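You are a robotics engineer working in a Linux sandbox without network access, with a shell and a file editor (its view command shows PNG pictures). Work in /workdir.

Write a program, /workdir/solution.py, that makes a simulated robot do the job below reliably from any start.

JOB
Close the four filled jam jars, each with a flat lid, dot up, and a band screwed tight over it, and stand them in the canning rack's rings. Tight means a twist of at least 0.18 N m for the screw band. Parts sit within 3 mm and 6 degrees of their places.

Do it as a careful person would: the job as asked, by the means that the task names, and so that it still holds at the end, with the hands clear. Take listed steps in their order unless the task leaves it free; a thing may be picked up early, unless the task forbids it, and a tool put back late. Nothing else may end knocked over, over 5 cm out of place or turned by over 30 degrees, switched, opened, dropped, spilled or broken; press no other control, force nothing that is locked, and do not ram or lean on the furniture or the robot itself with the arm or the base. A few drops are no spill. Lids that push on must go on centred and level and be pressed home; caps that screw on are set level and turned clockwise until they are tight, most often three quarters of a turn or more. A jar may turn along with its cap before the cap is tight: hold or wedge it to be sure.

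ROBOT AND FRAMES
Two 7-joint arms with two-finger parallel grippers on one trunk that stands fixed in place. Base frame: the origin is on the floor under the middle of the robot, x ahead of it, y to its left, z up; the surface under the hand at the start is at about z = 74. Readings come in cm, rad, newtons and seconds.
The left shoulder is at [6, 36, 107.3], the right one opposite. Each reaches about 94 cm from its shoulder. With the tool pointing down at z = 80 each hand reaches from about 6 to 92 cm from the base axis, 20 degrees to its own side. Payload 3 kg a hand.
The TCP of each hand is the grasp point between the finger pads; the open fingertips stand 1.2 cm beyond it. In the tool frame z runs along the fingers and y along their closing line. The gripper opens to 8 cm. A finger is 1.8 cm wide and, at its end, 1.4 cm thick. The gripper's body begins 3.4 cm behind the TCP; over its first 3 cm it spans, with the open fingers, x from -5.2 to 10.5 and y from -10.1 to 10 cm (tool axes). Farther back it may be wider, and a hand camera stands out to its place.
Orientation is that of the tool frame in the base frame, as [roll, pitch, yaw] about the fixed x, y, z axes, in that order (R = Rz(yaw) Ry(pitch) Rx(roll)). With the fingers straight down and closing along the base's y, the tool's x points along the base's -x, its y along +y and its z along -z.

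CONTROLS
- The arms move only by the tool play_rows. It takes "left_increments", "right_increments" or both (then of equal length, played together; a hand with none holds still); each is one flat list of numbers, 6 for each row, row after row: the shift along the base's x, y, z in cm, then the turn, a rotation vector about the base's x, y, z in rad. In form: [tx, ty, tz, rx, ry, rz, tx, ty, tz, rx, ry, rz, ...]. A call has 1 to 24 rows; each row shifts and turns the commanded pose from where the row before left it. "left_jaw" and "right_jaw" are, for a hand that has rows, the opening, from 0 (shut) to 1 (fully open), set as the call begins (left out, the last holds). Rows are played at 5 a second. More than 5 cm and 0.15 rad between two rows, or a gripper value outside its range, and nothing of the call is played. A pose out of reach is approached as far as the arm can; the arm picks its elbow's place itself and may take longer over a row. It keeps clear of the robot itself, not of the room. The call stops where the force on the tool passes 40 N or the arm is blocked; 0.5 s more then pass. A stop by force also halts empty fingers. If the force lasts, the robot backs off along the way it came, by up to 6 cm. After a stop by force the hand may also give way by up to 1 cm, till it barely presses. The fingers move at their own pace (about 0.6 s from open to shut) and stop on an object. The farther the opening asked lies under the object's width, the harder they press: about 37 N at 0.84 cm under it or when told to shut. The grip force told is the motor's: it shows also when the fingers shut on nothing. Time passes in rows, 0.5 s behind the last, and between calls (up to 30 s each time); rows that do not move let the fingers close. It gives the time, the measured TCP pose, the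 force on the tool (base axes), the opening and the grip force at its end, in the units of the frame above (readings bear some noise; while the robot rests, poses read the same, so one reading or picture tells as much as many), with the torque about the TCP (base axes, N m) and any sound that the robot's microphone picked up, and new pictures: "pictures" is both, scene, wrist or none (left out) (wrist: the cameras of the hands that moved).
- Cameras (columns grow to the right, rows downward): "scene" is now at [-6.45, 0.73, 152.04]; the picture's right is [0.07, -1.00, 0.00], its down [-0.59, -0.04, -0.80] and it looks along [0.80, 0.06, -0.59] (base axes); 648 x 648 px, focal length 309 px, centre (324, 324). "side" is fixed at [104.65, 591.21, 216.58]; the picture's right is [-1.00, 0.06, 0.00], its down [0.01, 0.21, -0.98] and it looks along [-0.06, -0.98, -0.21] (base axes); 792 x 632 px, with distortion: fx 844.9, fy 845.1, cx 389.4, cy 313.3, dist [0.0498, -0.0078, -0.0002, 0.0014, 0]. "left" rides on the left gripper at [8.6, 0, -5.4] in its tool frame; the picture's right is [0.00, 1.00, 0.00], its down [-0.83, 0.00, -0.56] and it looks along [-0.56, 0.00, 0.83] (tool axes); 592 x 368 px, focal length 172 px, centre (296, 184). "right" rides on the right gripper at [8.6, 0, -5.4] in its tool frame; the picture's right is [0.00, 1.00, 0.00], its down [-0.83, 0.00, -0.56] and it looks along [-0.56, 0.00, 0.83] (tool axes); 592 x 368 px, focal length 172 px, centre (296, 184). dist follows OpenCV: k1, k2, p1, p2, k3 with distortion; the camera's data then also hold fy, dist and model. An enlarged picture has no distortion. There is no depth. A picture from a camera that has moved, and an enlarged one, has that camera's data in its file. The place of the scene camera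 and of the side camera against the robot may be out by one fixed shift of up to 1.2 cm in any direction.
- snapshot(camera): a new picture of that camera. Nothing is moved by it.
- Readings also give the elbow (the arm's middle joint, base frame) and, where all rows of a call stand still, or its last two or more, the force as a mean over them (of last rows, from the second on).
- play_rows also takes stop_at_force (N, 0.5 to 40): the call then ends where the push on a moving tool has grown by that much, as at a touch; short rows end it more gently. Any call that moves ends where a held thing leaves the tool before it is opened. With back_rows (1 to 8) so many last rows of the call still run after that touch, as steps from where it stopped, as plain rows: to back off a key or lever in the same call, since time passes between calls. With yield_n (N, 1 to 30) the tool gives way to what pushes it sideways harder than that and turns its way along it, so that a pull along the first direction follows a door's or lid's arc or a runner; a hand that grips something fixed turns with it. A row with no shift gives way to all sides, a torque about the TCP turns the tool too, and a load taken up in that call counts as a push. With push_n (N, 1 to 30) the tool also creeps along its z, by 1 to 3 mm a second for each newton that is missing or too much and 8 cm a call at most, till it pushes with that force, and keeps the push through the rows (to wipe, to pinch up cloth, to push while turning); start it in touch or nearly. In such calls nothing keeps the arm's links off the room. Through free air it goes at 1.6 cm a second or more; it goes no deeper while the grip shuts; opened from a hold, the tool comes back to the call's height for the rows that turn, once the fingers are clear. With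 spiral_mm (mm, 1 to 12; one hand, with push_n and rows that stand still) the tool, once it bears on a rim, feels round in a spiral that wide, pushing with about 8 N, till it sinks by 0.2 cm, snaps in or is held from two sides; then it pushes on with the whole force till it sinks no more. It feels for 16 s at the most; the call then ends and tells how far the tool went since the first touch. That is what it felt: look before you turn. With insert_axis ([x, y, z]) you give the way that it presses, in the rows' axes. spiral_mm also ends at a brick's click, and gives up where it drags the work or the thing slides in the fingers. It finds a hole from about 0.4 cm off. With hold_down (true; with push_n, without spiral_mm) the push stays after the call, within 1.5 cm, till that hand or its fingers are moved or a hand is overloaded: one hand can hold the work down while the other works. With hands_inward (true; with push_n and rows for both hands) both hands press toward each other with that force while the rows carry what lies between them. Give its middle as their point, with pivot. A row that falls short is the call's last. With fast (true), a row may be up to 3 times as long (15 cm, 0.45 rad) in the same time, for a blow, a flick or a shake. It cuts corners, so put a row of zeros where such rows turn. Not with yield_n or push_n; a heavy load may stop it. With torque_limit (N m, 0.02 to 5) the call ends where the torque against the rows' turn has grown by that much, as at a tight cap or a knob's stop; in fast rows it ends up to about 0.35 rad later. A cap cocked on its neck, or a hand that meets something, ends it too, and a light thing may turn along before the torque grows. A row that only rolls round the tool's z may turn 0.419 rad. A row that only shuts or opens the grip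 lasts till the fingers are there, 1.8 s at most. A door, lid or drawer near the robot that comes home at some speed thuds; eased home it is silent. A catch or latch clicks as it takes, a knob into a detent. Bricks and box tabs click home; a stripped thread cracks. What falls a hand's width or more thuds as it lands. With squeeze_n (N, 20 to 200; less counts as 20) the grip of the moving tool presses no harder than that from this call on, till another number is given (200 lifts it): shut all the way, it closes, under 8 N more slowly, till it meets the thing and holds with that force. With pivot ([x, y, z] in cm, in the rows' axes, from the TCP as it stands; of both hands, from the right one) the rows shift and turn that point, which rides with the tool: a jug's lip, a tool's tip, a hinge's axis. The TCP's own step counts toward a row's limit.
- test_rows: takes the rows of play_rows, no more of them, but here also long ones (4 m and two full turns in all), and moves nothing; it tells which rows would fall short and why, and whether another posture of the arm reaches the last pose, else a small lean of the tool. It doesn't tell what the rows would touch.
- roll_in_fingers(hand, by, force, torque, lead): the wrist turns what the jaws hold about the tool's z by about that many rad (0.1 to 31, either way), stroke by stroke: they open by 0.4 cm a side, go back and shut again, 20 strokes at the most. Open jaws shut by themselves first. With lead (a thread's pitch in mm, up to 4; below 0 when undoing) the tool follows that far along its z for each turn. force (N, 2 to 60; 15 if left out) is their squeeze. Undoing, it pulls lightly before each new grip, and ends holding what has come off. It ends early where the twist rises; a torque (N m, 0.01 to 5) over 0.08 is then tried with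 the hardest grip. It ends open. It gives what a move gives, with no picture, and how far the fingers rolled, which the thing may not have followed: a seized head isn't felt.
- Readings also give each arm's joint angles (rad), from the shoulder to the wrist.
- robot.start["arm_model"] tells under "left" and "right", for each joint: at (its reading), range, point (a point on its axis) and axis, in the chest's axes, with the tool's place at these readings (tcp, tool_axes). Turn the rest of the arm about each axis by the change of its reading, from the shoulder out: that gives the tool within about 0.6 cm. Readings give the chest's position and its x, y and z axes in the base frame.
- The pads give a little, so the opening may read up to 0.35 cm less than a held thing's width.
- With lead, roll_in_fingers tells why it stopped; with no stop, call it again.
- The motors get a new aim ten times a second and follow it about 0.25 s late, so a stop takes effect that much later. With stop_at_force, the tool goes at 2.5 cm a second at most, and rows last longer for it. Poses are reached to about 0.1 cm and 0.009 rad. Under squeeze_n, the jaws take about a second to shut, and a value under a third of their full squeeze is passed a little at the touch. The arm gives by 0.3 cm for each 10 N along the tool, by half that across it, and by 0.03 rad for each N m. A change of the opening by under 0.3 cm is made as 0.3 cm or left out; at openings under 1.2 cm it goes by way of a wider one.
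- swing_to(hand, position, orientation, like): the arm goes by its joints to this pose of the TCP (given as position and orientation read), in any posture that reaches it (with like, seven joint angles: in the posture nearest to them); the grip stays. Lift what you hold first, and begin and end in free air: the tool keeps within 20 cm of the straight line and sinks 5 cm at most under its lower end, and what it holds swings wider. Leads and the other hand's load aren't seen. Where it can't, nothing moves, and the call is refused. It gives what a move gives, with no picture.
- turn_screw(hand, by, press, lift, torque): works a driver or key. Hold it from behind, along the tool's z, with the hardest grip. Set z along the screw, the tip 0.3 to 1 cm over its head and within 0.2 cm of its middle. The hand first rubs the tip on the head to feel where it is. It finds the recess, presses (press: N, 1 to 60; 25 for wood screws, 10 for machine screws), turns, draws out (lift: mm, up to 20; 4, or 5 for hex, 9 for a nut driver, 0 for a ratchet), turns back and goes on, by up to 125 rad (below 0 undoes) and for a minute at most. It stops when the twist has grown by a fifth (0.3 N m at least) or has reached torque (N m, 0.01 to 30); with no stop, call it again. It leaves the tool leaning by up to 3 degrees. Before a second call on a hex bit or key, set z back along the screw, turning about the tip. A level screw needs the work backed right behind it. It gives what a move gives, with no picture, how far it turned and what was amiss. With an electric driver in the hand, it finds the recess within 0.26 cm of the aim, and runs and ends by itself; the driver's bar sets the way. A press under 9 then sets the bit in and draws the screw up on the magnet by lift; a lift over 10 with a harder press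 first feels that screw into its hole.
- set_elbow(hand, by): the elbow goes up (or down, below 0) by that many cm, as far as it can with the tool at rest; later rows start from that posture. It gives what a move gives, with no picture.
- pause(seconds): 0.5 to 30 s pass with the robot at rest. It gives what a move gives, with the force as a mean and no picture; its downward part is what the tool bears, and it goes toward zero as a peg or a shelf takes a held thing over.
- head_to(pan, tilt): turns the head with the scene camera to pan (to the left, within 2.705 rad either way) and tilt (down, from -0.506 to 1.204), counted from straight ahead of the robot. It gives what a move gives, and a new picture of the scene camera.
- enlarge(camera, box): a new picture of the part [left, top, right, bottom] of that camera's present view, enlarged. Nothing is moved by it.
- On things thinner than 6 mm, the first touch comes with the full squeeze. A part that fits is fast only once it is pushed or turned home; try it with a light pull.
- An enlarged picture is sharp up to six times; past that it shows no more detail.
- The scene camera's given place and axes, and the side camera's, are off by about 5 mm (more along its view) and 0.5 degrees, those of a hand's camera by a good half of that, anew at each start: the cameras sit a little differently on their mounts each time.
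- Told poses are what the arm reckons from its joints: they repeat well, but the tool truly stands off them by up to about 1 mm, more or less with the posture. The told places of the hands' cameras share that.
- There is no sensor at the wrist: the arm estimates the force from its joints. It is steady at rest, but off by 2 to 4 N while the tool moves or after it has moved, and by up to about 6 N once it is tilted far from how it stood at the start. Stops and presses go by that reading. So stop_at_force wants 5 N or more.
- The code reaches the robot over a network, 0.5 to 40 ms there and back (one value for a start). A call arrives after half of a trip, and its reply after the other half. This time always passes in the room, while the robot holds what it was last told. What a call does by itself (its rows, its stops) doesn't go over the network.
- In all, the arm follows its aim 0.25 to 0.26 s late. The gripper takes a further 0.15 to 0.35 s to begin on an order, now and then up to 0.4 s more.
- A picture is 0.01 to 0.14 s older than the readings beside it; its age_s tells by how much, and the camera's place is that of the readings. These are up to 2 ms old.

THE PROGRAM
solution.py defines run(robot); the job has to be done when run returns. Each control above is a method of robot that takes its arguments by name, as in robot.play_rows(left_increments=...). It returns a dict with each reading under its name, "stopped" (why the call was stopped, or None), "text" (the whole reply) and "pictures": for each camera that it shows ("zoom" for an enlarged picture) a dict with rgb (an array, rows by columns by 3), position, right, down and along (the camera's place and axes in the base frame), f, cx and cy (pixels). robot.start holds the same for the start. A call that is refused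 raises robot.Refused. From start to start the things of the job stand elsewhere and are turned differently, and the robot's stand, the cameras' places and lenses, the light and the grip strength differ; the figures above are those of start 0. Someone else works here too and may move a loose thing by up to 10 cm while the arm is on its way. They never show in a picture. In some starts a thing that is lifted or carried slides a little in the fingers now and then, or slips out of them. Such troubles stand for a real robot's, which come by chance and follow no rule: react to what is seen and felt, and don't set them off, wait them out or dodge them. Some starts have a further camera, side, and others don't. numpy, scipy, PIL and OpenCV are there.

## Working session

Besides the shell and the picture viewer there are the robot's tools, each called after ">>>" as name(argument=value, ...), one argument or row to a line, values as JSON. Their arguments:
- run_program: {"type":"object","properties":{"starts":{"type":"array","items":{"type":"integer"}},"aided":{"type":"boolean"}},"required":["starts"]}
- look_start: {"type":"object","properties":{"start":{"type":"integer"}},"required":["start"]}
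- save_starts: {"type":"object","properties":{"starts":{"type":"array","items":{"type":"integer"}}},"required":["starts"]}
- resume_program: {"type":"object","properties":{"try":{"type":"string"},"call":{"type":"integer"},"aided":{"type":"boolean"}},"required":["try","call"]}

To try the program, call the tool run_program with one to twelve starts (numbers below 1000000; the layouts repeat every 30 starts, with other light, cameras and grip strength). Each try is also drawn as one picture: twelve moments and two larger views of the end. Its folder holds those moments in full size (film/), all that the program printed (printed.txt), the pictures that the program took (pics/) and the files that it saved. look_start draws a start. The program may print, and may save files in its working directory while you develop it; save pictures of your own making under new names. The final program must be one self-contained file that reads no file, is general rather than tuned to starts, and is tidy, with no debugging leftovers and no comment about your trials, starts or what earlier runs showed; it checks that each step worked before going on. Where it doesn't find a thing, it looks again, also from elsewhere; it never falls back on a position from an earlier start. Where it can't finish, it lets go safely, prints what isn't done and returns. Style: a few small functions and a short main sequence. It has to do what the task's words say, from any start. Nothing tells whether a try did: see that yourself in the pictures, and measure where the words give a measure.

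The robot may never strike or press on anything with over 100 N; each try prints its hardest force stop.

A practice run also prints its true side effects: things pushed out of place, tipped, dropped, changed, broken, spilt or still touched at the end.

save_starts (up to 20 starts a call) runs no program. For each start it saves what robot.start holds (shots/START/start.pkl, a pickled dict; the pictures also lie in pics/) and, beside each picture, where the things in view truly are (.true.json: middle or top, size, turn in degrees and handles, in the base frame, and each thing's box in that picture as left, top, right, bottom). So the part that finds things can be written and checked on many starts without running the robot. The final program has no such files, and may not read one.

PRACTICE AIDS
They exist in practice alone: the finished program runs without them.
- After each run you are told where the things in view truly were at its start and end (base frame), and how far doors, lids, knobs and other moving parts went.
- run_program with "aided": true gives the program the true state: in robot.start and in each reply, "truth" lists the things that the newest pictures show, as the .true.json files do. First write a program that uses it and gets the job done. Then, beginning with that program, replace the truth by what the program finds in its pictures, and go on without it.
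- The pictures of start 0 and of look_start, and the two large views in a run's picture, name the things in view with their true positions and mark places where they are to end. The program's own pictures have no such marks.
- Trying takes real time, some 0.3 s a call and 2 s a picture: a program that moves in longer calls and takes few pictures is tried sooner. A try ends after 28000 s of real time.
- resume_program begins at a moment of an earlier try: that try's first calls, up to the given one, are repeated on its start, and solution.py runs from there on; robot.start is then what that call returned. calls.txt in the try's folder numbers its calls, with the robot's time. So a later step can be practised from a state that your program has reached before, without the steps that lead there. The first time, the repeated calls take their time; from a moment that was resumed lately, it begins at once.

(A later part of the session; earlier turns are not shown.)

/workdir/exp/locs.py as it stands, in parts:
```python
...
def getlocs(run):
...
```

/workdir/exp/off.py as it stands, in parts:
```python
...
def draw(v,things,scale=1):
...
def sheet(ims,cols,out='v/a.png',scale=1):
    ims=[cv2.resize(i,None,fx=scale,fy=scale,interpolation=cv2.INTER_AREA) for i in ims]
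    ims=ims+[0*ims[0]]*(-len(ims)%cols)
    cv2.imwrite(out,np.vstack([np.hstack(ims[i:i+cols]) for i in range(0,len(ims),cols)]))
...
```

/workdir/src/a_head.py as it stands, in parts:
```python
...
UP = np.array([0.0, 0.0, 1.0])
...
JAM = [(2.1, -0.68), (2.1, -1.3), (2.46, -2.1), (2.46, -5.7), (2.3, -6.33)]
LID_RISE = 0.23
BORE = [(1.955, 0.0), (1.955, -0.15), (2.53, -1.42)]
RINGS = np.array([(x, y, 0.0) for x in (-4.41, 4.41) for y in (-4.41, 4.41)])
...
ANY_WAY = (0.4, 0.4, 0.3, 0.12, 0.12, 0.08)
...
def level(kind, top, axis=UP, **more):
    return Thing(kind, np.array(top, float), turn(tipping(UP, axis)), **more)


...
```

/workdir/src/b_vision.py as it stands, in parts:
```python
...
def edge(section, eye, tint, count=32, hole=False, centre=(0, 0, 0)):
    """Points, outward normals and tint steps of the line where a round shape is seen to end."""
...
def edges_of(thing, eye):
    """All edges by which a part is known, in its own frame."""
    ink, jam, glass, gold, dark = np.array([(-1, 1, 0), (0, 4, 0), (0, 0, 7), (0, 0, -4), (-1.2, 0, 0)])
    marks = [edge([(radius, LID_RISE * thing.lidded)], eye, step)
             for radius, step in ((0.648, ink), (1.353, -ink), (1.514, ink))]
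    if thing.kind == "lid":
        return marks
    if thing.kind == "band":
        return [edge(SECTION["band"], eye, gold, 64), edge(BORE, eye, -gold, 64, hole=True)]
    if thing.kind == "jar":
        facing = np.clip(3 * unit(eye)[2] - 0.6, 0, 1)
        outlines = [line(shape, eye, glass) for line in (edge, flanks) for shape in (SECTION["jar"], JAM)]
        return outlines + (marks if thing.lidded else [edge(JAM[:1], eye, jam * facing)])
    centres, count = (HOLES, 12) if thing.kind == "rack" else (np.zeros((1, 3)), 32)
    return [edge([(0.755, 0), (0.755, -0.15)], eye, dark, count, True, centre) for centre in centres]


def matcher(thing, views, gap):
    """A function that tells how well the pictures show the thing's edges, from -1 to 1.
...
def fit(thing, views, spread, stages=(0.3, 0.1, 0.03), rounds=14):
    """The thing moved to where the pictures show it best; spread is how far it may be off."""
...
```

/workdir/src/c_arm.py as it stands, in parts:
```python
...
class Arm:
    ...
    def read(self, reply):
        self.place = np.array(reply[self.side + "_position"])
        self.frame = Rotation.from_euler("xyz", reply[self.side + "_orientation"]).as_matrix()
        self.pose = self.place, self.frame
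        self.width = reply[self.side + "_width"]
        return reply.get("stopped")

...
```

```bash
cd /workdir && ls runs | tail -5 && ls runs/015_start26 && head -c 7000 runs/015_start26/log.txt; cat exp/locs.py; cat exp/t8.py
```

```text
014_start44
014_start49
014_start55
014_start58
015_start26
calls.txt
film
film.png
locs.pkl
log.txt
pics
printed.txt
solution.py
survey1.pkl
survey10.pkl
survey11.pkl
survey12.pkl
survey13.pkl
survey14.pkl
survey2.pkl
survey3.pkl
survey4.pkl
survey5.pkl
survey6.pkl
survey7.pkl
survey8.pkl
survey9.pkl
[40 t69] cal left [ 0.2   0.03 -0.04 -0.39  0.1  -0.38] 0.37
[52 t94] cal right [ 0.07 -0.14  0.17  0.16 -0.09 -0.14] 0.24
[52 t94] SURVEY rack [75.33  1.93 75.5 ] 0.66 jar[71.15, 32.63, 81.68] t0.7 m0.62; jar[84.59, 28.6, 81.74] t0.3 m0.60; jar[80.15, 18.84, 81.8] t4.3 m0.58; jar[61.39, 23.8, 81.65] t6.3 m0.54; lid[74.2, -14.56, 77.13] t1.4 m0.45; lid[82.18, -14.5, 77.16] t1.4 m0.44; lid[74.27, -22.54, 77.12] t1.3 m0.44; lid[82.24, -22.46, 77.14] t2.4 m0.43; band[64.67, -13.16, 76.29] t0.0 m0.52; band[61.33, -21.21, 76.34] t0.0 m0.52; band[65.24, -30.79, 76.2] t0.0 m0.52; band[78.87, -30.39, 76.06] t0.0 m0.44
[56 t94] PICK jar[80.15, 18.84, 81.8] t4.3 m0.58 left lean 0 to [65.75 14.25 81.6 ] score 13.9
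[58 t112]    seen jar[81.65, 20.51, 82.11] t26.9 m0.08 d [1.5  1.67 0.3 ]  | err [4.4, -1.95, 0.88] t0
[58 t112] LETGO left [75.09 20.   87.05] 7.99 <run_path>.Trouble: a jar is not where it was
[85 t156] SURVEY rack [75.34  1.93 75.5 ] 0.67 jar[71.15, 32.58, 81.74] t1.3 m0.62; jar[61.33, 23.82, 81.75] t4.5 m0.55; jar[76.44, 25.47, 81.78] t4.1 m0.52; jar[84.57, 28.56, 81.67] t0.7 m0.50; lid[74.2, -14.57, 77.12] t2.4 m0.46; lid[82.17, -14.51, 77.14] t1.9 m0.44; lid[82.24, -22.5, 77.16] t2.6 m0.43; lid[74.27, -22.56, 77.13] t1.8 m0.43; band[61.31, -21.29, 76.28] t0.0 m0.53; band[64.64, -13.14, 76.28] t0.0 m0.52; band[65.25, -30.82, 76.24] t0.0 m0.51; band[78.96, -30.47, 76.14] t0.0 m0.49
[89 t156] PICK jar[76.44, 25.47, 81.78] t4.1 m0.52 left lean 0 to [65.75 14.25 81.6 ] score 14.0
[91 t173]    seen jar[76.52, 25.44, 81.85] t9.6 m0.65 d [ 0.08 -0.03  0.08]  | err [-0.31, -0.05, 0.3] t0
[94 t174]    seen jar[76.49, 25.5, 81.59] t3.4 m0.62 d [-0.02  0.06 -0.26]  | err [0.01, -0.12, 0.0] t0
[99 t183]   held left w 5.33 lean 0 at [76.45 25.47 79.4 ] miss [-0.04 -0.03  0.01]
[102 t186]    seen jar[66.06, 14.04, 89.05] t6.7 m0.42 d [ 0.32 -0.23  0.05]  | err [0.2, -0.16, 0.07] t0
[108 t196]   felt True [65.57 14.24 79.67] sank 0.85 F [0.0, 1.0, -2.8]
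[111 t199]   test_rows: right hand would fall short: row 7, 8 (row 7: the arm would meet the other arm; short by 12.1 cm and 0.052 rad; no clear posture reaches the last pose from here
[112 t199]   test_rows: right hand would fall short: row 6, 7 (row 6: the arm would meet the other arm; short by 9.9 cm and 0.244 rad; no clear posture reaches the last pose from here;
[113 t199]   test_rows: right hand would fall short: row 7, 8 (row 7: the arm would meet the other arm; short by 14.6 cm and 0.052 rad; no clear posture reaches the last pose from here
[114 t199]   test_rows: right hand would fall short: row 8, 9 (row 8: the arm would meet the other arm; short by 15.3 cm and 0.157 rad; no clear posture reaches the last pose from here
[115 t199]   test_rows: right hand would fall short: row 8, 9 (row 8: the arm would meet the other arm; short by 16.9 cm and 0.175 rad; no clear posture reaches the last pose from here
[116 t199]   test_rows: right hand would fall short: row 7, 8 (row 7: the arm would meet the other arm; short by 9.1 cm and 0.209 rad; no clear posture reaches the last pose from here;
[117 t199]   test_rows: right hand would fall short: row 7, 8 (row 7: the arm would meet the other arm; short by 11.1 cm and 0.017 rad; no clear posture reaches the last pose from here
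[118 t199]   test_rows: right hand would fall short: row 9, 10, 11 (row 9: the arm would meet the other arm; short by 4.8 cm and 0.489 rad; no clear posture reaches the last pose from 
[119 t199]   test_rows: right hand would fall short: row 9, 10, 11 (row 9: the arm would meet the other arm; short by 5.4 cm and 0.559 rad; no clear posture reaches the last pose from 
[120 t199]   test_rows: right hand would fall short: row 9, 10, 11, 12 (row 9: the arm would meet the other arm; short by 2.2 cm and 0.227 rad; no clear posture reaches the last pose f
[122 t199]   test_rows: right hand would fall short: row 8, 9 (row 8: the arm would meet the other arm; short by 9.3 cm and 0.175 rad; no clear posture reaches the last pose from here;
[123 t199]   test_rows: right hand would fall short: row 8, 9 (row 8: the arm would meet the other arm; short by 11.7 cm and 0.017 rad; no clear posture reaches the last pose from here
[124 t199]   test_rows: right hand would fall short: row 7, 8, 9 (row 7: the arm would meet the other arm; short by 0.4 cm and 0.0 rad; no clear posture reaches the last pose from here
[125 t199]   test_rows: right hand would fall short: row 7, 8, 9 (row 7: the arm would meet the other arm; short by 3.1 cm and 0.017 rad; no clear posture reaches the last pose from he
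[126 t199]   test_rows: right hand would fall short: row 8, 9, 10 (row 8: the arm would meet the other arm; short by 6.3 cm and 0.017 rad; no clear posture reaches the last pose from h
[127 t199]   test_rows: right hand would fall short: row 5, 6 (row 5: the arm would meet the other arm; short by 8.7 cm and 0.122 rad; no clear posture reaches the last pose from here;
[128 t199]   test_rows: right hand would fall short: row 6, 7 (row 6: the arm would meet the other arm; short by 11.0 cm and 0.349 rad; no clear posture reaches the last pose from here
[129 t199]   test_rows: right hand would fall short: row 6, 7 (row 6: the arm would meet the other arm; short by 13.2 cm and 0.489 rad; no clear posture reaches the last pose from here
[130 t199]   test_rows: right hand would fall short: row 6, 7, 8 (row 6: the arm would meet the other arm; short by 3.7 cm and 0.14 rad; no clear posture reaches the last pose from her
[131 t199]   test_rows: right hand would fall short: row 10, 11, 12 (row 10: the arm would meet the other arm; short by 5.8 cm and 0.506 rad; no clear posture reaches the last pose fro
[131 t199] PICK lid[74.2, -14.57, 77.12] t2.4 m0.46 left lean 17 to [65.75 14.25 81.83] score 7.9
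[133 t205]    seen lid[74.29, -14.65, 76.93] t0.2 m0.96 d [ 0.09 -0.08 -0.19]  | err [0.09, -0.15, 0.1] t0
[134 t205]   test_rows: right hand would fall short: row 4, 5, 6, 7 (row 4: the arm would meet the other arm; short by 6.2 cm and 0.0 rad; no clear posture reaches the last pose from h
[135 t205]   test_rows: right hand would fall short: row 3, 4, 5, 6, 7 (row 3: the arm would meet the other arm; short by 7.9 cm and 0.209 rad; no clear posture reaches the last pose f
[136 t205]   test_rows: right hand would fall short: row 3, 4, 5, 6, 7, 8 (row 3: the arm would meet the other arm; short by 9.9 cm and 0.262 rad; another posture of the arm reaches th
[137 t205]   test_rows: right hand would fall short: row 5, 6, 7, 8, 9, 10, 11 (row 5: the arm would meet the other arm; short by 5.1 cm and 0.489 rad; no clear posture reaches the las
[140 t208]    seen lid[74.28, -14.63, 77.05] t2.5 m0.96 d [-0.01  0.01  0.12]  | err [0.08, -0.14, 0.22] t0
[141 t208]   test_rows: right hand would fall short: row 3, 4, 5, 6, 7 (row 3: the arm would meet the other arm; short by 11.6 cm and 0.297 rad; no clear posture reaches the last pose 
[142 t208]   test_rows: right hand would fall short: row 3, 4, 5, 6, 7 (row 3: the arexec(open('exp/off.py').read())
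def getlocs(run):
    L=pickle.load(open(f'runs/{run}/locs.pkl','rb')); fs={}
    for f in glob.glob(f'runs/{run}/pics/*zoom.json'): fs[f]=json.load(open(f))
    for l in L:
        n=lambda f:abs(int(os.path.basename(f).split('_')[0])-l['call'])
        c=[f for f in fs if np.allclose(fs[f]['position'],l['origin'],atol=.002)]
        k=min(c,key=n) if c else None
        l['v']=mkview(k[:-4]+'png',types.SimpleNamespace(mount=l['mount'],green=l['green'])) if k else None
        l['guess']=Thing(**l['guess']); l['seen']=Thing(**l['seen'])
    return L
if __name__=='__main__':
    L=getlocs(sys.argv[1]); want=[int(a) for a in sys.argv[2:]]
    ims=[]
    for l in L:
        if l['call'] in want or not want:
            im=cv2.resize(draw(l['v'],[l['seen']]),(592,368)); cv2.putText(im,str(l['call']),(5,20),0,.7,(255,255,255),2); ims.append(im)
    sheet(ims[:30],3 if len(ims)<=12 else 5,scale=.9 if len(ims)<=12 else .54)
exec(open('exp/locs.py').read().split("if __name__")[0])
L=getlocs('015_start26')
def m(t,v): return [round(float(matcher(t,[v],g)(np.zeros((1,6)))[0]),2) for g in(.04,.07,.12)]
for l in L:
    if l['call'] in(91,94,102,155,215,273,372):
        tr=[t for t in l['truth'] if 'jam' in t['name']]; tr=min(tr,key=lambda t:np.linalg.norm(l['seen'].middle-t['centre']))
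        t0=level('jar',np.array(tr['centre'])+3.4*UP)
        a=fit(t0,[l['v']],(.1,.1,0,0,0,0),(.1,.04)); b=fit(t0,[l['v']],(.1,.1,.1,0,0,0),(.1,.04)); c=fit(t0,[l['v']],(.1,.1,.1,.03,.03,0),(.1,.04))
        print(l['call'],'run',m(l['seen'],l['v']),*[f'| {x.top-t0.top} t{np.degrees(x.tilt):.1f} {m(x,l["v"])}' for x in(a,b,c)])
```

View /workdir/start0/pics/000_scene.png

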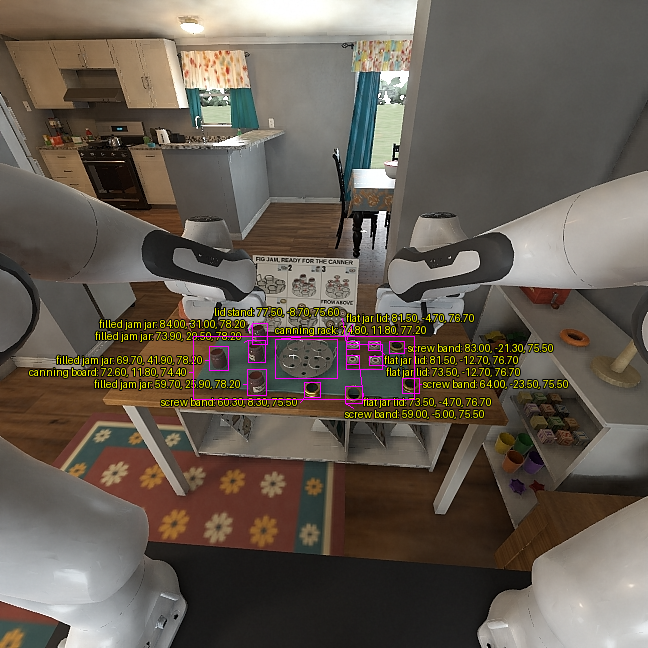

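```bash
cd /workdir && grep -v "test_rows\|SURVEY" runs/015_start26/log.txt | sed -n 12,75p | cut -c1-210; cat exp/off.py
```

```text
[131 t199] PICK lid[74.2, -14.57, 77.12] t2.4 m0.46 left lean 17 to [65.75 14.25 81.83] score 7.9
[133 t205]    seen lid[74.29, -14.65, 76.93] t0.2 m0.96 d [ 0.09 -0.08 -0.19]  | err [0.09, -0.15, 0.1] t0
[140 t208]    seen lid[74.28, -14.63, 77.05] t2.5 m0.96 d [-0.01  0.01  0.12]  | err [0.08, -0.14, 0.22] t0
[152 t218]   held left w 4.59 lean 26 at [ 73.92 -14.22  76.99] miss [-0.03  0.29 -0.58]
[155 t224]    seen jar[65.92, 13.96, 81.6] t0.0 m0.57 d [ 0.17 -0.29  0.  ]  | err [0.02, -0.14, -0.0] t0
[156 t224]    seen lid[67.63, 9.49, 89.87] t0.4 m0.96 d [-0.19 -0.14  0.02]  | err [0.02, -0.11, 0.14] t1
[164 t235]   felt True [66.02 13.48 83.08] sank 0.02 F [1.0, 0.2, -0.7]
[164 t235] LETGO left [66.02 13.48 83.08] 4.59 <run_path>.Trouble: a lid did not come to rest at its height
[169 t250]   felt False [ 74.01 -14.24  76.89] sank 2.17 F [1.8, -1.0, 5.9]
[202 t302] PICK lid[82.18, -14.5, 77.15] t2.5 m0.44 right lean 0 to [65.92 13.84 81.83] score 9.4
[204 t317]    seen lid[82.2, -14.39, 76.99] t0.1 m0.76 d [ 0.02  0.11 -0.16]  | err [-0.0, 0.11, 0.16] t0
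[207 t321]    seen lid[82.22, -14.48, 77.0] t0.8 m0.93 d [ 0.02 -0.09  0.  ]  | err [0.02, 0.02, 0.17] t0
[212 t329]   held right w 4.57 lean 9 at [ 82.09 -14.4   77.67] miss [-0.03  0.    0.08]
[215 t333]    seen jar[65.77, 14.03, 81.6] t0.0 m0.67 d [-0.15  0.19  0.  ]  | err [-0.13, 0.03, -0.0] t0
[216 t333]    seen lid[64.62, 15.17, 89.21] t0.2 m0.78 d [-0.16 -0.12  0.01]  | err [-0.08, -0.03, 0.18] t0
[224 t346]   felt True [65.81 14.29 82.86] sank 0.9 F [-0.8, 0.0, 1.9]
[224 t346] LETGO right [65.81 14.29 82.86] 4.57 <run_path>.Trouble: a lid did not come to rest at its height
[229 t358]   felt True [ 82.1  -14.39  77.67] sank 2.02 F [-0.5, 0.0, 0.8]
[260 t406] PICK lid[82.18, -14.54, 77.14] t1.7 m0.42 right lean 9 to [65.91 13.83 81.83] score 9.3
[262 t428]    seen lid[82.15, -14.5, 77.01] t0.1 m0.94 d [-0.03  0.04 -0.14]  | err [-0.05, -0.0, 0.18] t0
[265 t430]    seen lid[82.16, -14.5, 76.96] t0.4 m0.93 d [ 0.01  0.01 -0.05]  | err [-0.04, 0.0, 0.13] t0
[270 t438]   held right w 4.54 lean 9 at [ 82.05 -14.45  77.49] miss [-0.01 -0.03 -0.06]
[273 t442]    seen jar[65.78, 14.01, 81.6] t0.0 m0.67 d [-0.13  0.18  0.  ]  | err [-0.12, 0.01, -0.0] t0
[274 t442]    seen lid[64.68, 15.08, 89.39] t0.6 m0.76 d [-0.09 -0.14  0.09]  | err [-0.12, -0.02, 0.26] t1
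[280 t452]   felt True [65.79 14.26 82.86] sank 0.67 F [-0.1, -0.6, 0.7]
[280 t452] LETGO right [65.79 14.26 82.86] 4.54 <run_path>.Trouble: a lid did not come to rest at its height
[286 t466]   felt True [ 82.11 -14.36  77.94] sank 1.61 F [-0.7, 0.0, 2.2]
[317 t513] PICK lid[82.18, -14.6, 77.13] t2.6 m0.43 right lean 0 to [65.92 13.82 81.83] score 9.3
[319 t530]    seen lid[82.2, -14.48, 77.03] t0.1 m0.77 d [ 0.02  0.12 -0.11]  | err [-0.0, 0.12, 0.2] t0
[322 t533]    seen lid[82.2, -14.59, 77.06] t1.3 m0.93 d [-0.   -0.11  0.04]  | err [-0.0, 0.0, 0.23] t0
[327 t541]   held right w 4.54 lean 9 at [ 82.07 -14.57  77.67] miss [-0.03 -0.06  0.02]
[329 t545]    play_rows {} heard: thud / stopped in row 6 (right hand): the held thing left the tool; the commanded pose is now the measured one
[329 t545] LETGO right [71.43  3.62 89.88] 2.09 <run_path>.Trouble: the right arm was stopped: stopped in row 6 (right hand): the held thing left the tool; the commanded pose is now the measured one
[359 t591] PICK lid[74.39, -14.35, 77.13] t2.0 m0.43 right lean 0 to [65.9  13.85 81.83] score 9.9
[361 t612]    seen lid[74.37, -14.2, 77.02] t0.2 m0.76 d [-0.01  0.15 -0.11]  | err [-0.03, 0.1, 0.19] t0
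[364 t614]    seen lid[74.31, -14.25, 77.07] t0.6 m0.89 d [-0.06 -0.05  0.05]  | err [-0.09, 0.05, 0.24] t0
[369 t622]   held right w 4.55 lean 0 at [ 74.24 -14.28  77.7 ] miss [-0.07 -0.03  0.03]
[372 t626]    seen jar[65.8, 14.09, 81.6] t0.0 m0.61 d [-0.09  0.24  0.  ]  | err [-0.1, 0.09, -0.0] t0
[373 t626]    seen lid[65.86, 13.93, 89.14] t0.8 m0.56 d [-0.11 -0.03  0.  ]  | err [-0.14, 0.03, 0.21] t1
[373 t626] LETGO right [65.91 13.89 89.77] 4.55 <run_path>.Trouble: a lid is not where it was
[378 t639]   felt False [ 74.26 -14.28  77.61] sank 2.06 F [-1.8, -1.2, 9.7]
[409 t686] PICK lid[74.34, -14.34, 77.1] t0.9 m0.44 right lean 0 to [65.94 13.81 81.83] score 9.9
[411 t703]    seen lid[74.32, -14.23, 76.98] t0.2 m0.85 d [-0.02  0.11 -0.12]  | err [-0.08, 0.07, 0.15] t0
[414 t705]    seen lid[74.27, -14.27, 77.05] t0.4 m0.93 d [-0.05 -0.05  0.07]  | err [-0.13, 0.03, 0.22] t0
[419 t713]   held right w 4.55 lean 0 at [ 74.29 -14.3   77.66] miss [ 0.02 -0.03  0.01]
[422 t717]    seen jar[65.84, 14.07, 81.6] t0.0 m0.60 d [-0.11  0.27  0.  ]  | err [-0.06, 0.07, -0.0] t0
[423 t717]    seen lid[65.92, 13.88, 89.25] t0.2 m0.56 d [ 0.    0.01 -0.09]  | err [-0.08, -0.02, 0.22] t0
[423 t717] LETGO right [65.94 13.85 89.96] 4.55 <run_path>.Trouble: a lid is not where it was
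[426 t728]   felt True [ 74.35 -14.23  77.67] sank 1.97 F [-0.4, 0.5, 0.3]
[456 t773] PICK lid[74.42, -14.26, 77.11] t1.8 m0.42 right lean 0 to [65.96 13.85 81.83] score 9.9
[458 t792]    seen lid[74.39, -14.15, 76.99] t0.2 m0.76 d [-0.04  0.11 -0.12]  | err [-0.01, 0.05, 0.16] t0
[461 t794]    seen lid[74.37, -14.17, 77.0] t0.2 m0.91 d [-0.01 -0.02  0.01]  | err [-0.03, 0.03, 0.17] t0
[466 t802]   held right w 4.55 lean 0 at [ 74.38 -14.19  77.57] miss [ 0.01 -0.02 -0.03]
[469 t806]    seen jar[65.81, 14.11, 81.6] t0.0 m0.61 d [-0.15  0.26  0.  ]  | err [-0.09, 0.11, -0.0] t0
[470 t806]    seen lid[65.94, 13.92, 89.41] t0.6 m0.55 d [-0.05 -0.01  0.05]  | err [-0.06, 0.02, 0.18] t0
[470 t806] LETGO right [66.   13.91 89.93] 4.55 <run_path>.Trouble: a lid is not where it was
[474 t818]   felt False [ 74.48 -14.08  77.56] sank 2.02 F [-1.5, -1.1, 9.5]
[505 t864] PICK lid[74.49, -14.14, 77.14] t0.4 m0.44 right lean 0 to [65.95 13.83 81.83] score 10.0
[507 t883]    seen lid[74.48, -14.03, 76.99] t0.2 m0.84 d [-0.01  0.11 -0.15]  | err [-0.02, 0.07, 0.16] t0
[510 t885]    seen lid[74.44, -14.08, 77.04] t0.4 m0.93 d [-0.04 -0.05  0.06]  | err [-0.06, 0.02, 0.21] t0
[515 t893]   held right w 4.55 lean 0 at [ 74.42 -14.07  77.61] miss [-0.02  0.01 -0.03]
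[518 t897]    seen jar[65.82, 14.09, 81.6] t0.0 m0.60 d [-0.13  0.26  0.  ]  | err [-0.08, 0.09, -0.0] t0
[519 t897]    seen lid[65.89, 13.83, 89.34] t0.2 m0.56 d [-0.06  0.01 -0.07]  | err [-0.11, 0.03, 0.21] t0
[519 t897] LETGO right [65.92 13.83 89.97] 4.55 <run_path>.Trouble: a lid is not where it was
# offline helpers
import json,glob,time,sys,types
exec(open('src/a_head.py').read()); exec(open('src/b_vision.py').read())
np.set_printoptions(precision=3,suppress=True,linewidth=200)
def loadshot(f):
    c={k:(np.array(v) if isinstance(v,list) else v) for k,v in json.load(open(f[:-3]+'json')).items()}; c['rgb']=cv2.imread(f)[...,::-1].copy(); return c
def mkarm(): return types.SimpleNamespace(mount=np.zeros(6),green=None)
def mkview(f,arm):
    s=loadshot(f); v=View(s,arm); v.rgb=s['rgb']; v.f=f; return v
def draw(v,things,scale=1):
    im=cv2.resize(v.rgb,None,fx=scale,fy=scale)[...,::-1].copy()
    for t in things:
        eye=(v.origin-t.top)@t.frame
        P,N,S=map(np.vstack,zip(*edges_of(t,eye))); uv=v.pixels(t.at(P)); 
        d=np.tanh(((v.tints(t.at(P-.12*N)[None])-v.tints(t.at(P+.12*N)[None]))[0]*S).sum(1))
        for (x,y),c in zip((uv+.5)*scale-.5,d):
            if abs(x)<5000 and abs(y)<5000: cv2.circle(im,(int(x*16),int(y*16)),16,(0,255,0) if c>.5 else (0,255,255) if c>.15 else (0,0,255),-1,cv2.LINE_AA,4)
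        x,y=v.pixels(t.top)*scale
        if abs(x)<5000 and abs(y)<5000: cv2.putText(im,f'{t.kind}{t.match:.2f}',(int(x),int(y)),0,.45,(255,255,255))
    return im
def sheet(ims,cols,out='v/a.png',scale=1):
    ims=[cv2.resize(i,None,fx=scale,fy=scale,interpolation=cv2.INTER_AREA) for i in ims]
    ims=ims+[0*ims[0]]*(-len(ims)%cols)
    cv2.imwrite(out,np.vstack([np.hstack(ims[i:i+cols]) for i in range(0,len(ims),cols)]))
import os,pickle
def calib(arm,rack,vs):
    arm.mount=np.zeros(6)
    for gap,k in((.4,1),(.15,.5),(.05,.2)):
        m=matcher(rack,vs,gap); ch=climb(m,k*np.array([.3,.3,0,0,0,.02,.2,.2,.2,.006,.006,.006]),30,180)
        rack=shifted(rack,ch); arm.mount=arm.mount+ch[6:]
    return rack
def loadrun(run):
    fs=sorted(glob.glob(f'runs/{run}/pics/*zoom.png'))
    if os.path.exists(f'runs/{run}/tags.txt'): tags=[json.loads(l) for l in open(f'runs/{run}/tags.txt')]
    else: tags=[json.loads(l[4:]) for l in open(f'runs/{run}/printed.txt') if l.startswith('PIC')]
    T={}
    for f in sorted(glob.glob(f'shots/{int(run.split("start")[1])%30}/pics/*.true.json')):
        for t in json.load(open(f))['things']: T[(t['name'],tuple(t['centre']))]=t
    T=list(T.values()); rk=[t for t in T if 'rack' in t['name']][0]
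    arms={h:mkarm() for h in('left','right')}; V=[mkview(f,arms[t[1]]) for f,t in zip(fs,tags)]
    for v,t in zip(V,tags): v.tag=t
    cache=f'runs/{run}/cal.pkl'; C=pickle.load(open(cache,'rb')) if os.path.exists(cache) else {}
    for h,arm in arms.items():
        arm.green=[v for v in V if v.tag[:2]==['survey',h]][-1].balance()
        if h not in C:
            vs=[v for v in V if v.tag[:2]==['rack',h]]; vs=vs[:3]+vs[-1:]
            r=calib(arm,Thing('rack',np.r_[rk['centre'][:2],PLATE],turn([0,0,np.radians(rk['yaw'])])),vs); C[h]=(arm.mount,r.top-np.r_[rk['centre'][:2],PLATE])
        arm.mount,arm.off=C[h]
    pickle.dump(C,open(cache,'wb'))
    return V,T,arms
RUNS=['013_start40','013_start57']+['014_start%d'%k for k in(36,49,55,44,58)]
```

```bash
cd /workdir && python3 exp/locs.py 015_start26 && ls v | head -30
```

```text
a.png
b.png
j.txt
```

View /workdir/v/a.png

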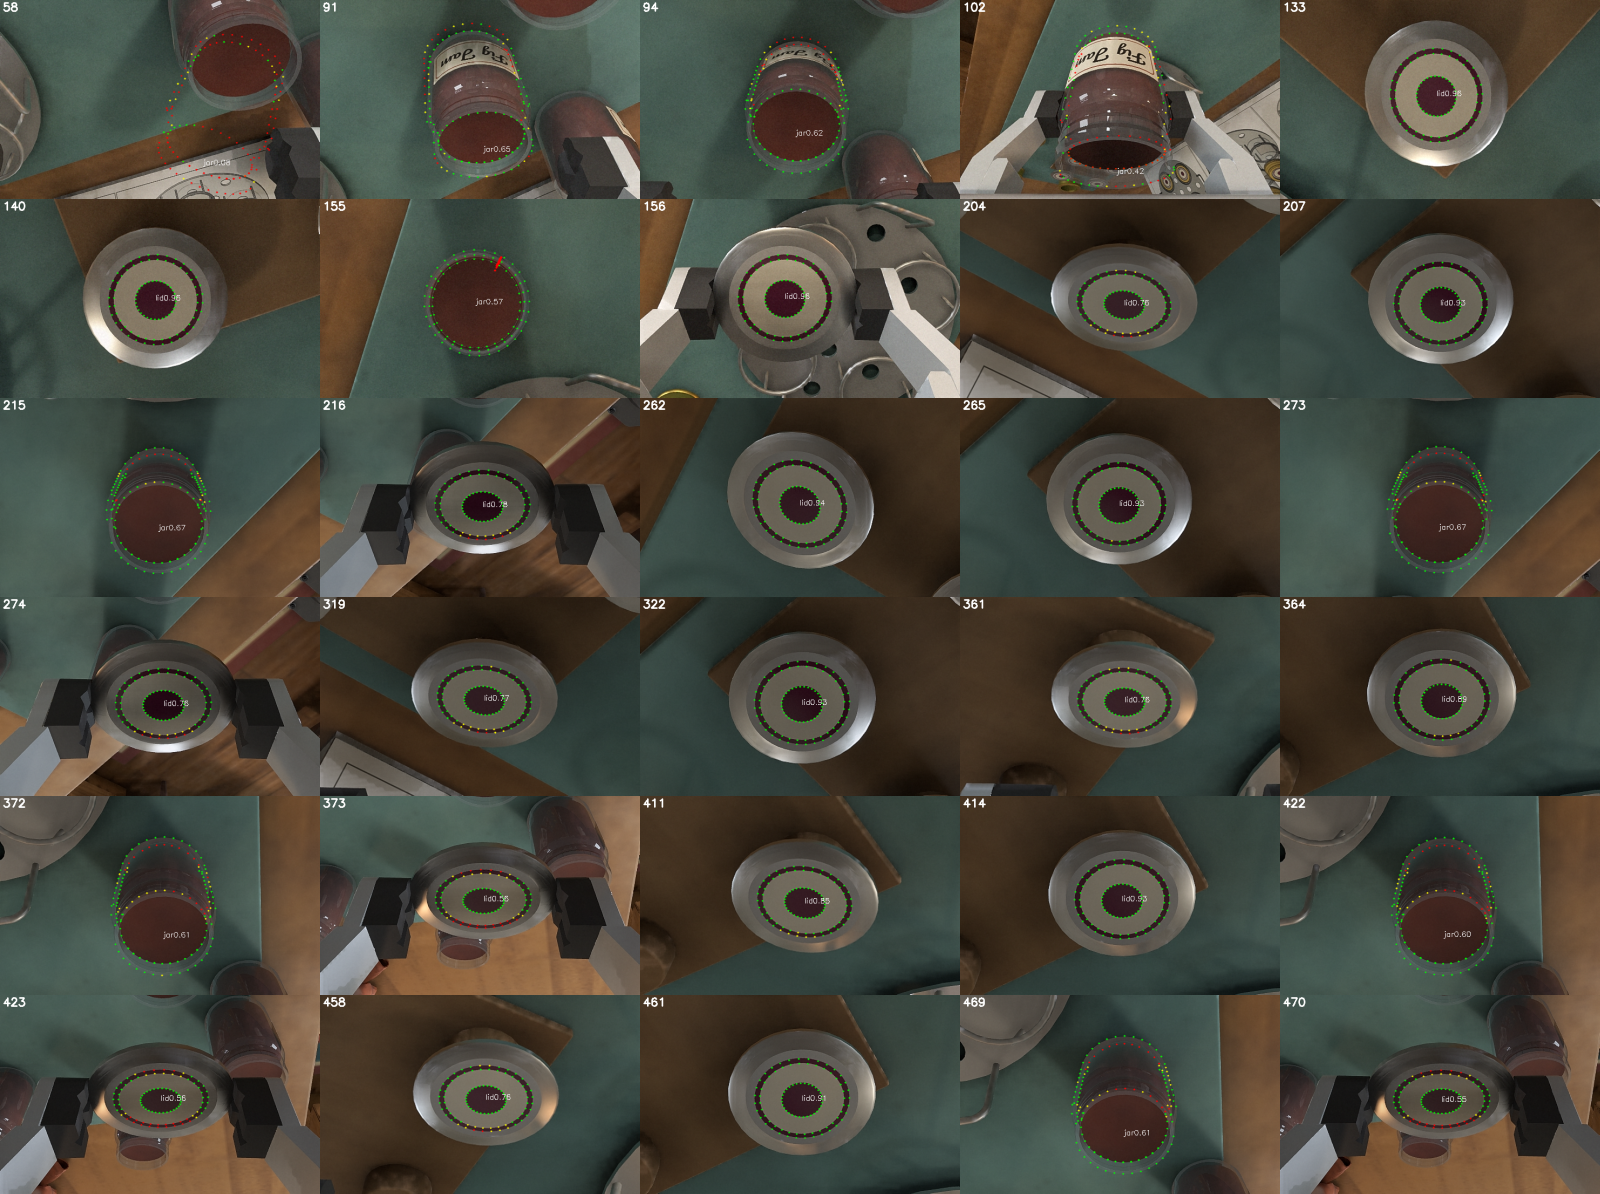

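```bash
cd /workdir && cat > exp/t9.py <<'E'
exec(open('exp/locs.py').read().split("if __name__")[0])
L=getlocs('015_start26')
ims=[]
for l in L:
    if l['call'] in(91,102,215,422):
        tr=[t for t in l['truth'] if 'jam' in t['name']]; tr=min(tr,key=lambda t:np.linalg.norm(l['seen'].middle-t['centre']))
        t0=level('jar',np.array(tr['centre'])+3.4*UP); v=l['v']
        t0=fit(t0,[v],(.05,.05,0,0,0,0),(.1,.04))
        T=(v.logs-v.arm.green)@[[0, 1, 0.77], [1, -1, -1.77], [0, 0, 1]]
        h,w=v.rgb.shape[:2]; c=slice(w//2-h//2+20,w//2+h//2-20)
        row=[np.clip(draw(v,[t0])*1.0,0,255).astype(np.uint8),np.clip(v.rgb[...,::-1]*1.8,0,255).astype(np.uint8)]
        for k,s in((1,120),(2,300)):
            row.append(cv2.cvtColor(np.clip(80+s*T[...,k],0,255).astype(np.uint8),cv2.COLOR_GRAY2BGR))
        ims+=[cv2.resize(r[:,c],(380,425)) for r in row]
        print(v.rgb.shape)
sheet(ims,4)
E
python3 exp/t9.py
```

```text
(368, 592, 3)
(368, 592, 3)
(368, 592, 3)
(368, 592, 3)
```

View /workdir/v/a.png

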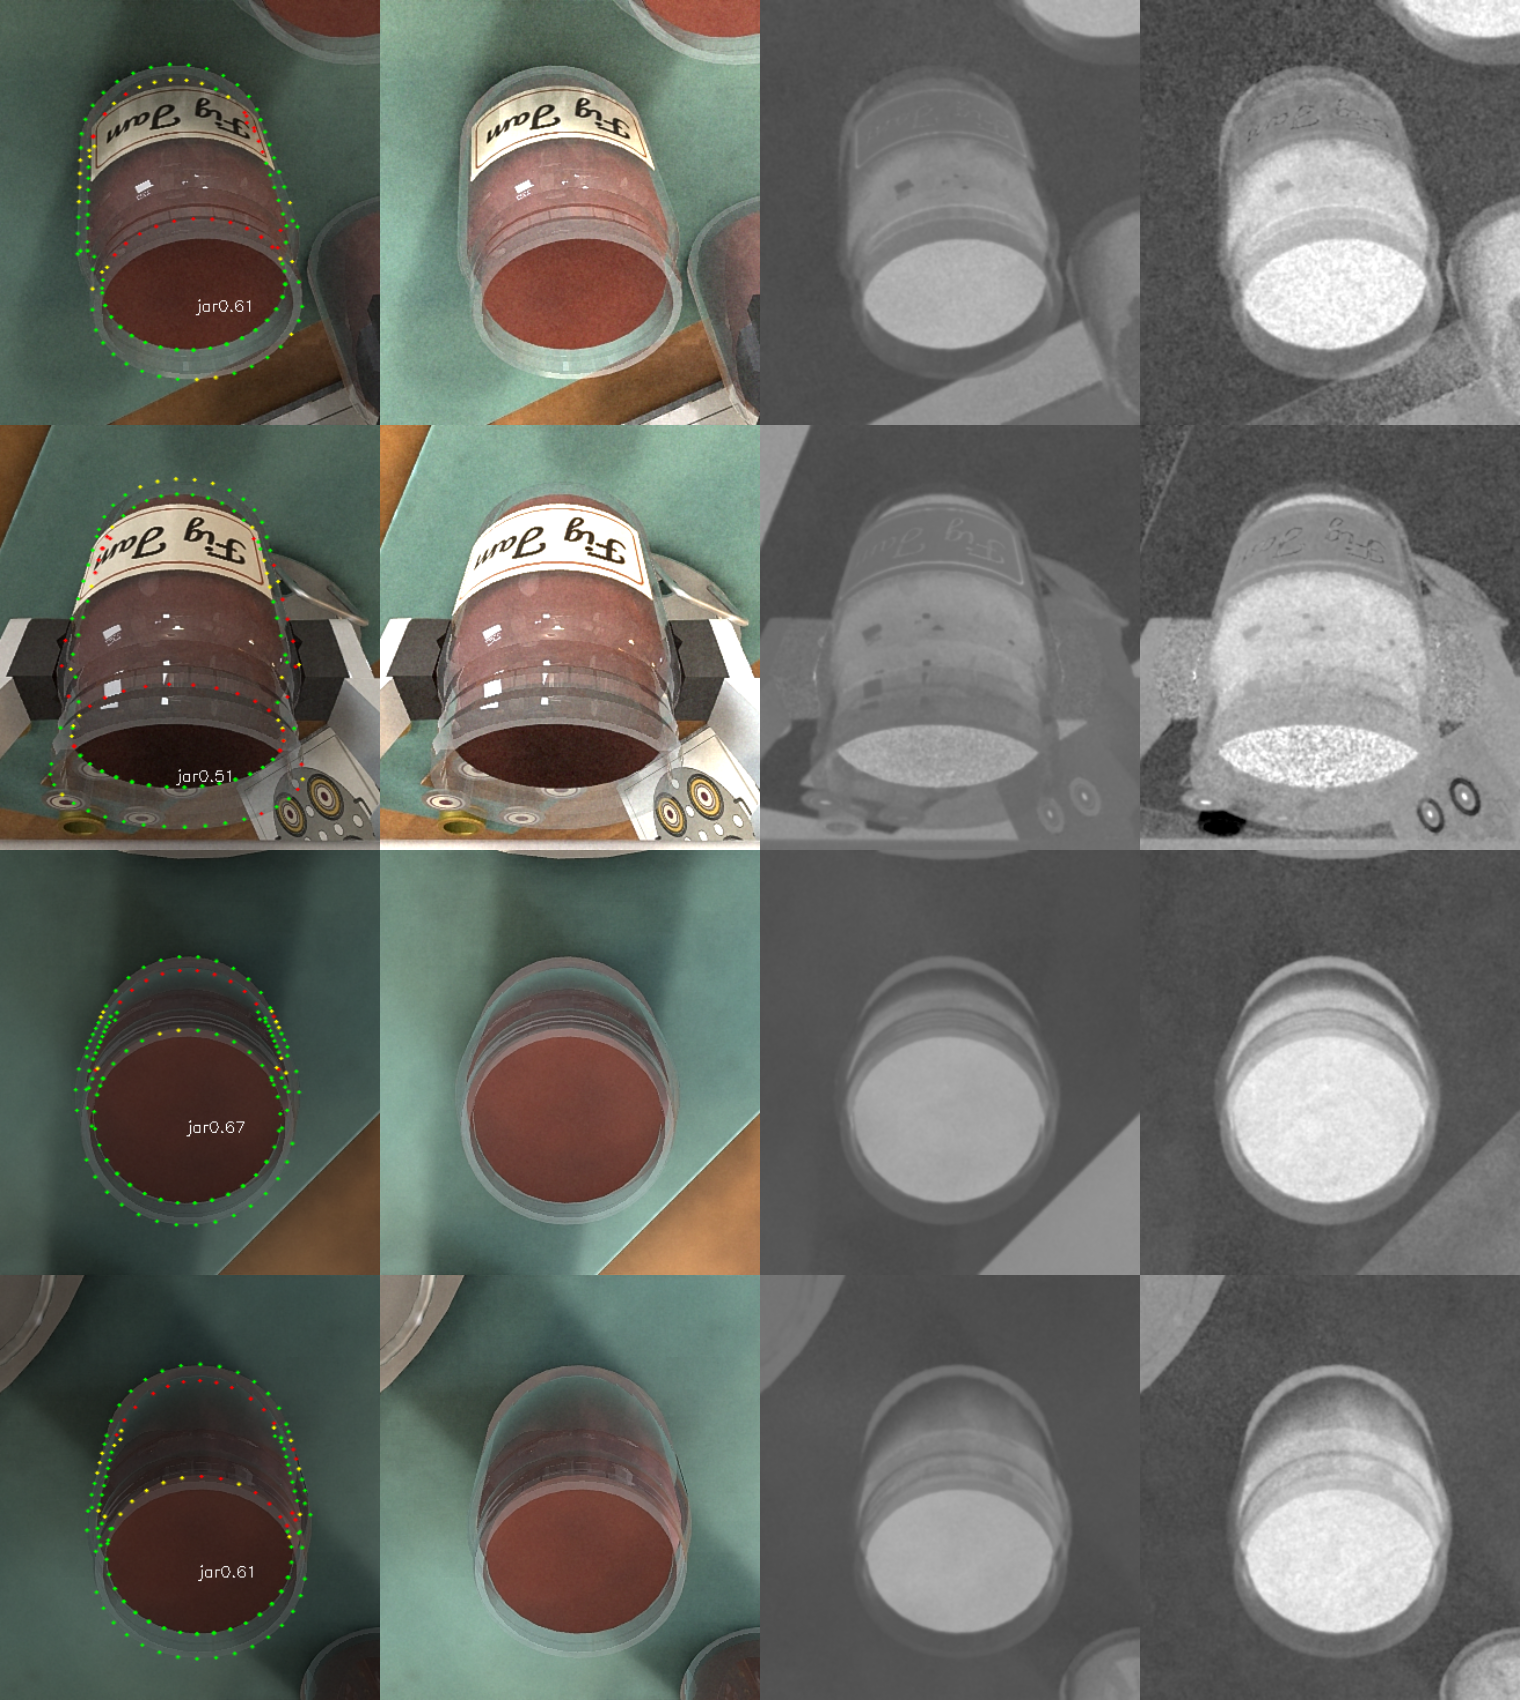

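```bash
cd /workdir && python3 - <<'E'
import re
s=open('src/b_vision.py').read()
s=s.replace("[edge(JAM[:1], eye, jam * facing)]","[edge(MOUTH, eye, jam * facing, 64, hole=True)]")
open('src/b_vision.py','w').write(s)
s=open('src/a_head.py').read()
s=s.replace("LID_RISE = 0.23\n","MOUTH = [(2.1, 0.0), (2.1, -0.68)]\nLID_RISE = 0.23\n")
open('src/a_head.py','w').write(s)
E
cat > exp/t8.py <<'E'
exec(open('exp/locs.py').read().split("if __name__")[0])
L=getlocs('015_start26')
np.set_printoptions(precision=2)
def m(t,v): return [round(float(matcher(t,[v],g)(np.zeros((1,6)))[0]),2) for g in(.04,.07,.12)]
for l in L:
    if l['call'] in(91,94,102,155,215,273,372,422):
        tr=[t for t in l['truth'] if 'jam' in t['name']]; tr=min(tr,key=lambda t:np.linalg.norm(l['seen'].middle-t['centre']))
        t0=level('jar',np.array(tr['centre'])+3.4*UP)
        a=fit(t0,[l['v']],(.1,.1,0,0,0,0),(.1,.04)); b=fit(l['guess'],[l['v']],(.4,.4,.3,0.02,0.02,0)); c=fit(l['guess'],[l['v']],ANY_WAY)
        print(l['call'],*[f'| {x.top-t0.top} t{np.degrees(x.tilt):.1f} {m(x,l["v"])}' for x in(a,b,c)])
E
python3 exp/t8.py
```

```text
91 | [ 0.08 -0.16  0.  ] t0.0 [0.64, 0.72, 0.76] | [-0.02 -0.11  0.08] t0.3 [0.6, 0.68, 0.73] | [ 0.08 -0.15 -0.  ] t0.4 [0.66, 0.74, 0.76]
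94 | [ 0.06 -0.13  0.  ] t0.0 [0.65, 0.71, 0.74] | [-0.09 -0.04  0.33] t3.0 [0.53, 0.64, 0.72] | [ 0.07 -0.13 -0.02] t0.3 [0.65, 0.72, 0.74]
102 | [ 0.07 -0.08  0.  ] t0.0 [0.44, 0.51, 0.55] | [ 0.05 -0.08  0.01] t0.3 [0.43, 0.5, 0.54] | [ 0.07 -0.05  0.02] t0.1 [0.43, 0.49, 0.53]
155 | [ 0.02 -0.14  0.  ] t0.0 [0.39, 0.48, 0.61] | [ 0.14 -0.08  0.41] t1.5 [0.37, 0.5, 0.59] | [ 0.1  -0.06  0.45] t0.8 [0.38, 0.49, 0.58]
215 | [-0.12  0.02  0.  ] t0.0 [0.61, 0.69, 0.72] | [-0.12  0.01 -0.  ] t0.3 [0.62, 0.69, 0.72] | [-0.12  0.01  0.01] t0.3 [0.62, 0.69, 0.72]
273 | [-0.12  0.01  0.  ] t0.0 [0.62, 0.69, 0.72] | [-0.12  0.01 -0.03] t0.3 [0.62, 0.68, 0.72] | [-0.12 -0.   -0.01] t0.3 [0.63, 0.69, 0.72]
372 | [-0.1   0.08  0.  ] t0.0 [0.63, 0.7, 0.71] | [-0.15 -0.13  0.35] t2.9 [0.48, 0.59, 0.68] | [-0.25 -0.79  0.46] t14.5 [0.42, 0.52, 0.58]
422 | [-0.07  0.07  0.  ] t0.0 [0.64, 0.7, 0.7] | [-0.1  -0.15  0.35] t3.1 [0.49, 0.6, 0.67] | [-0.21 -0.79  0.48] t13.8 [0.42, 0.52, 0.58]
```

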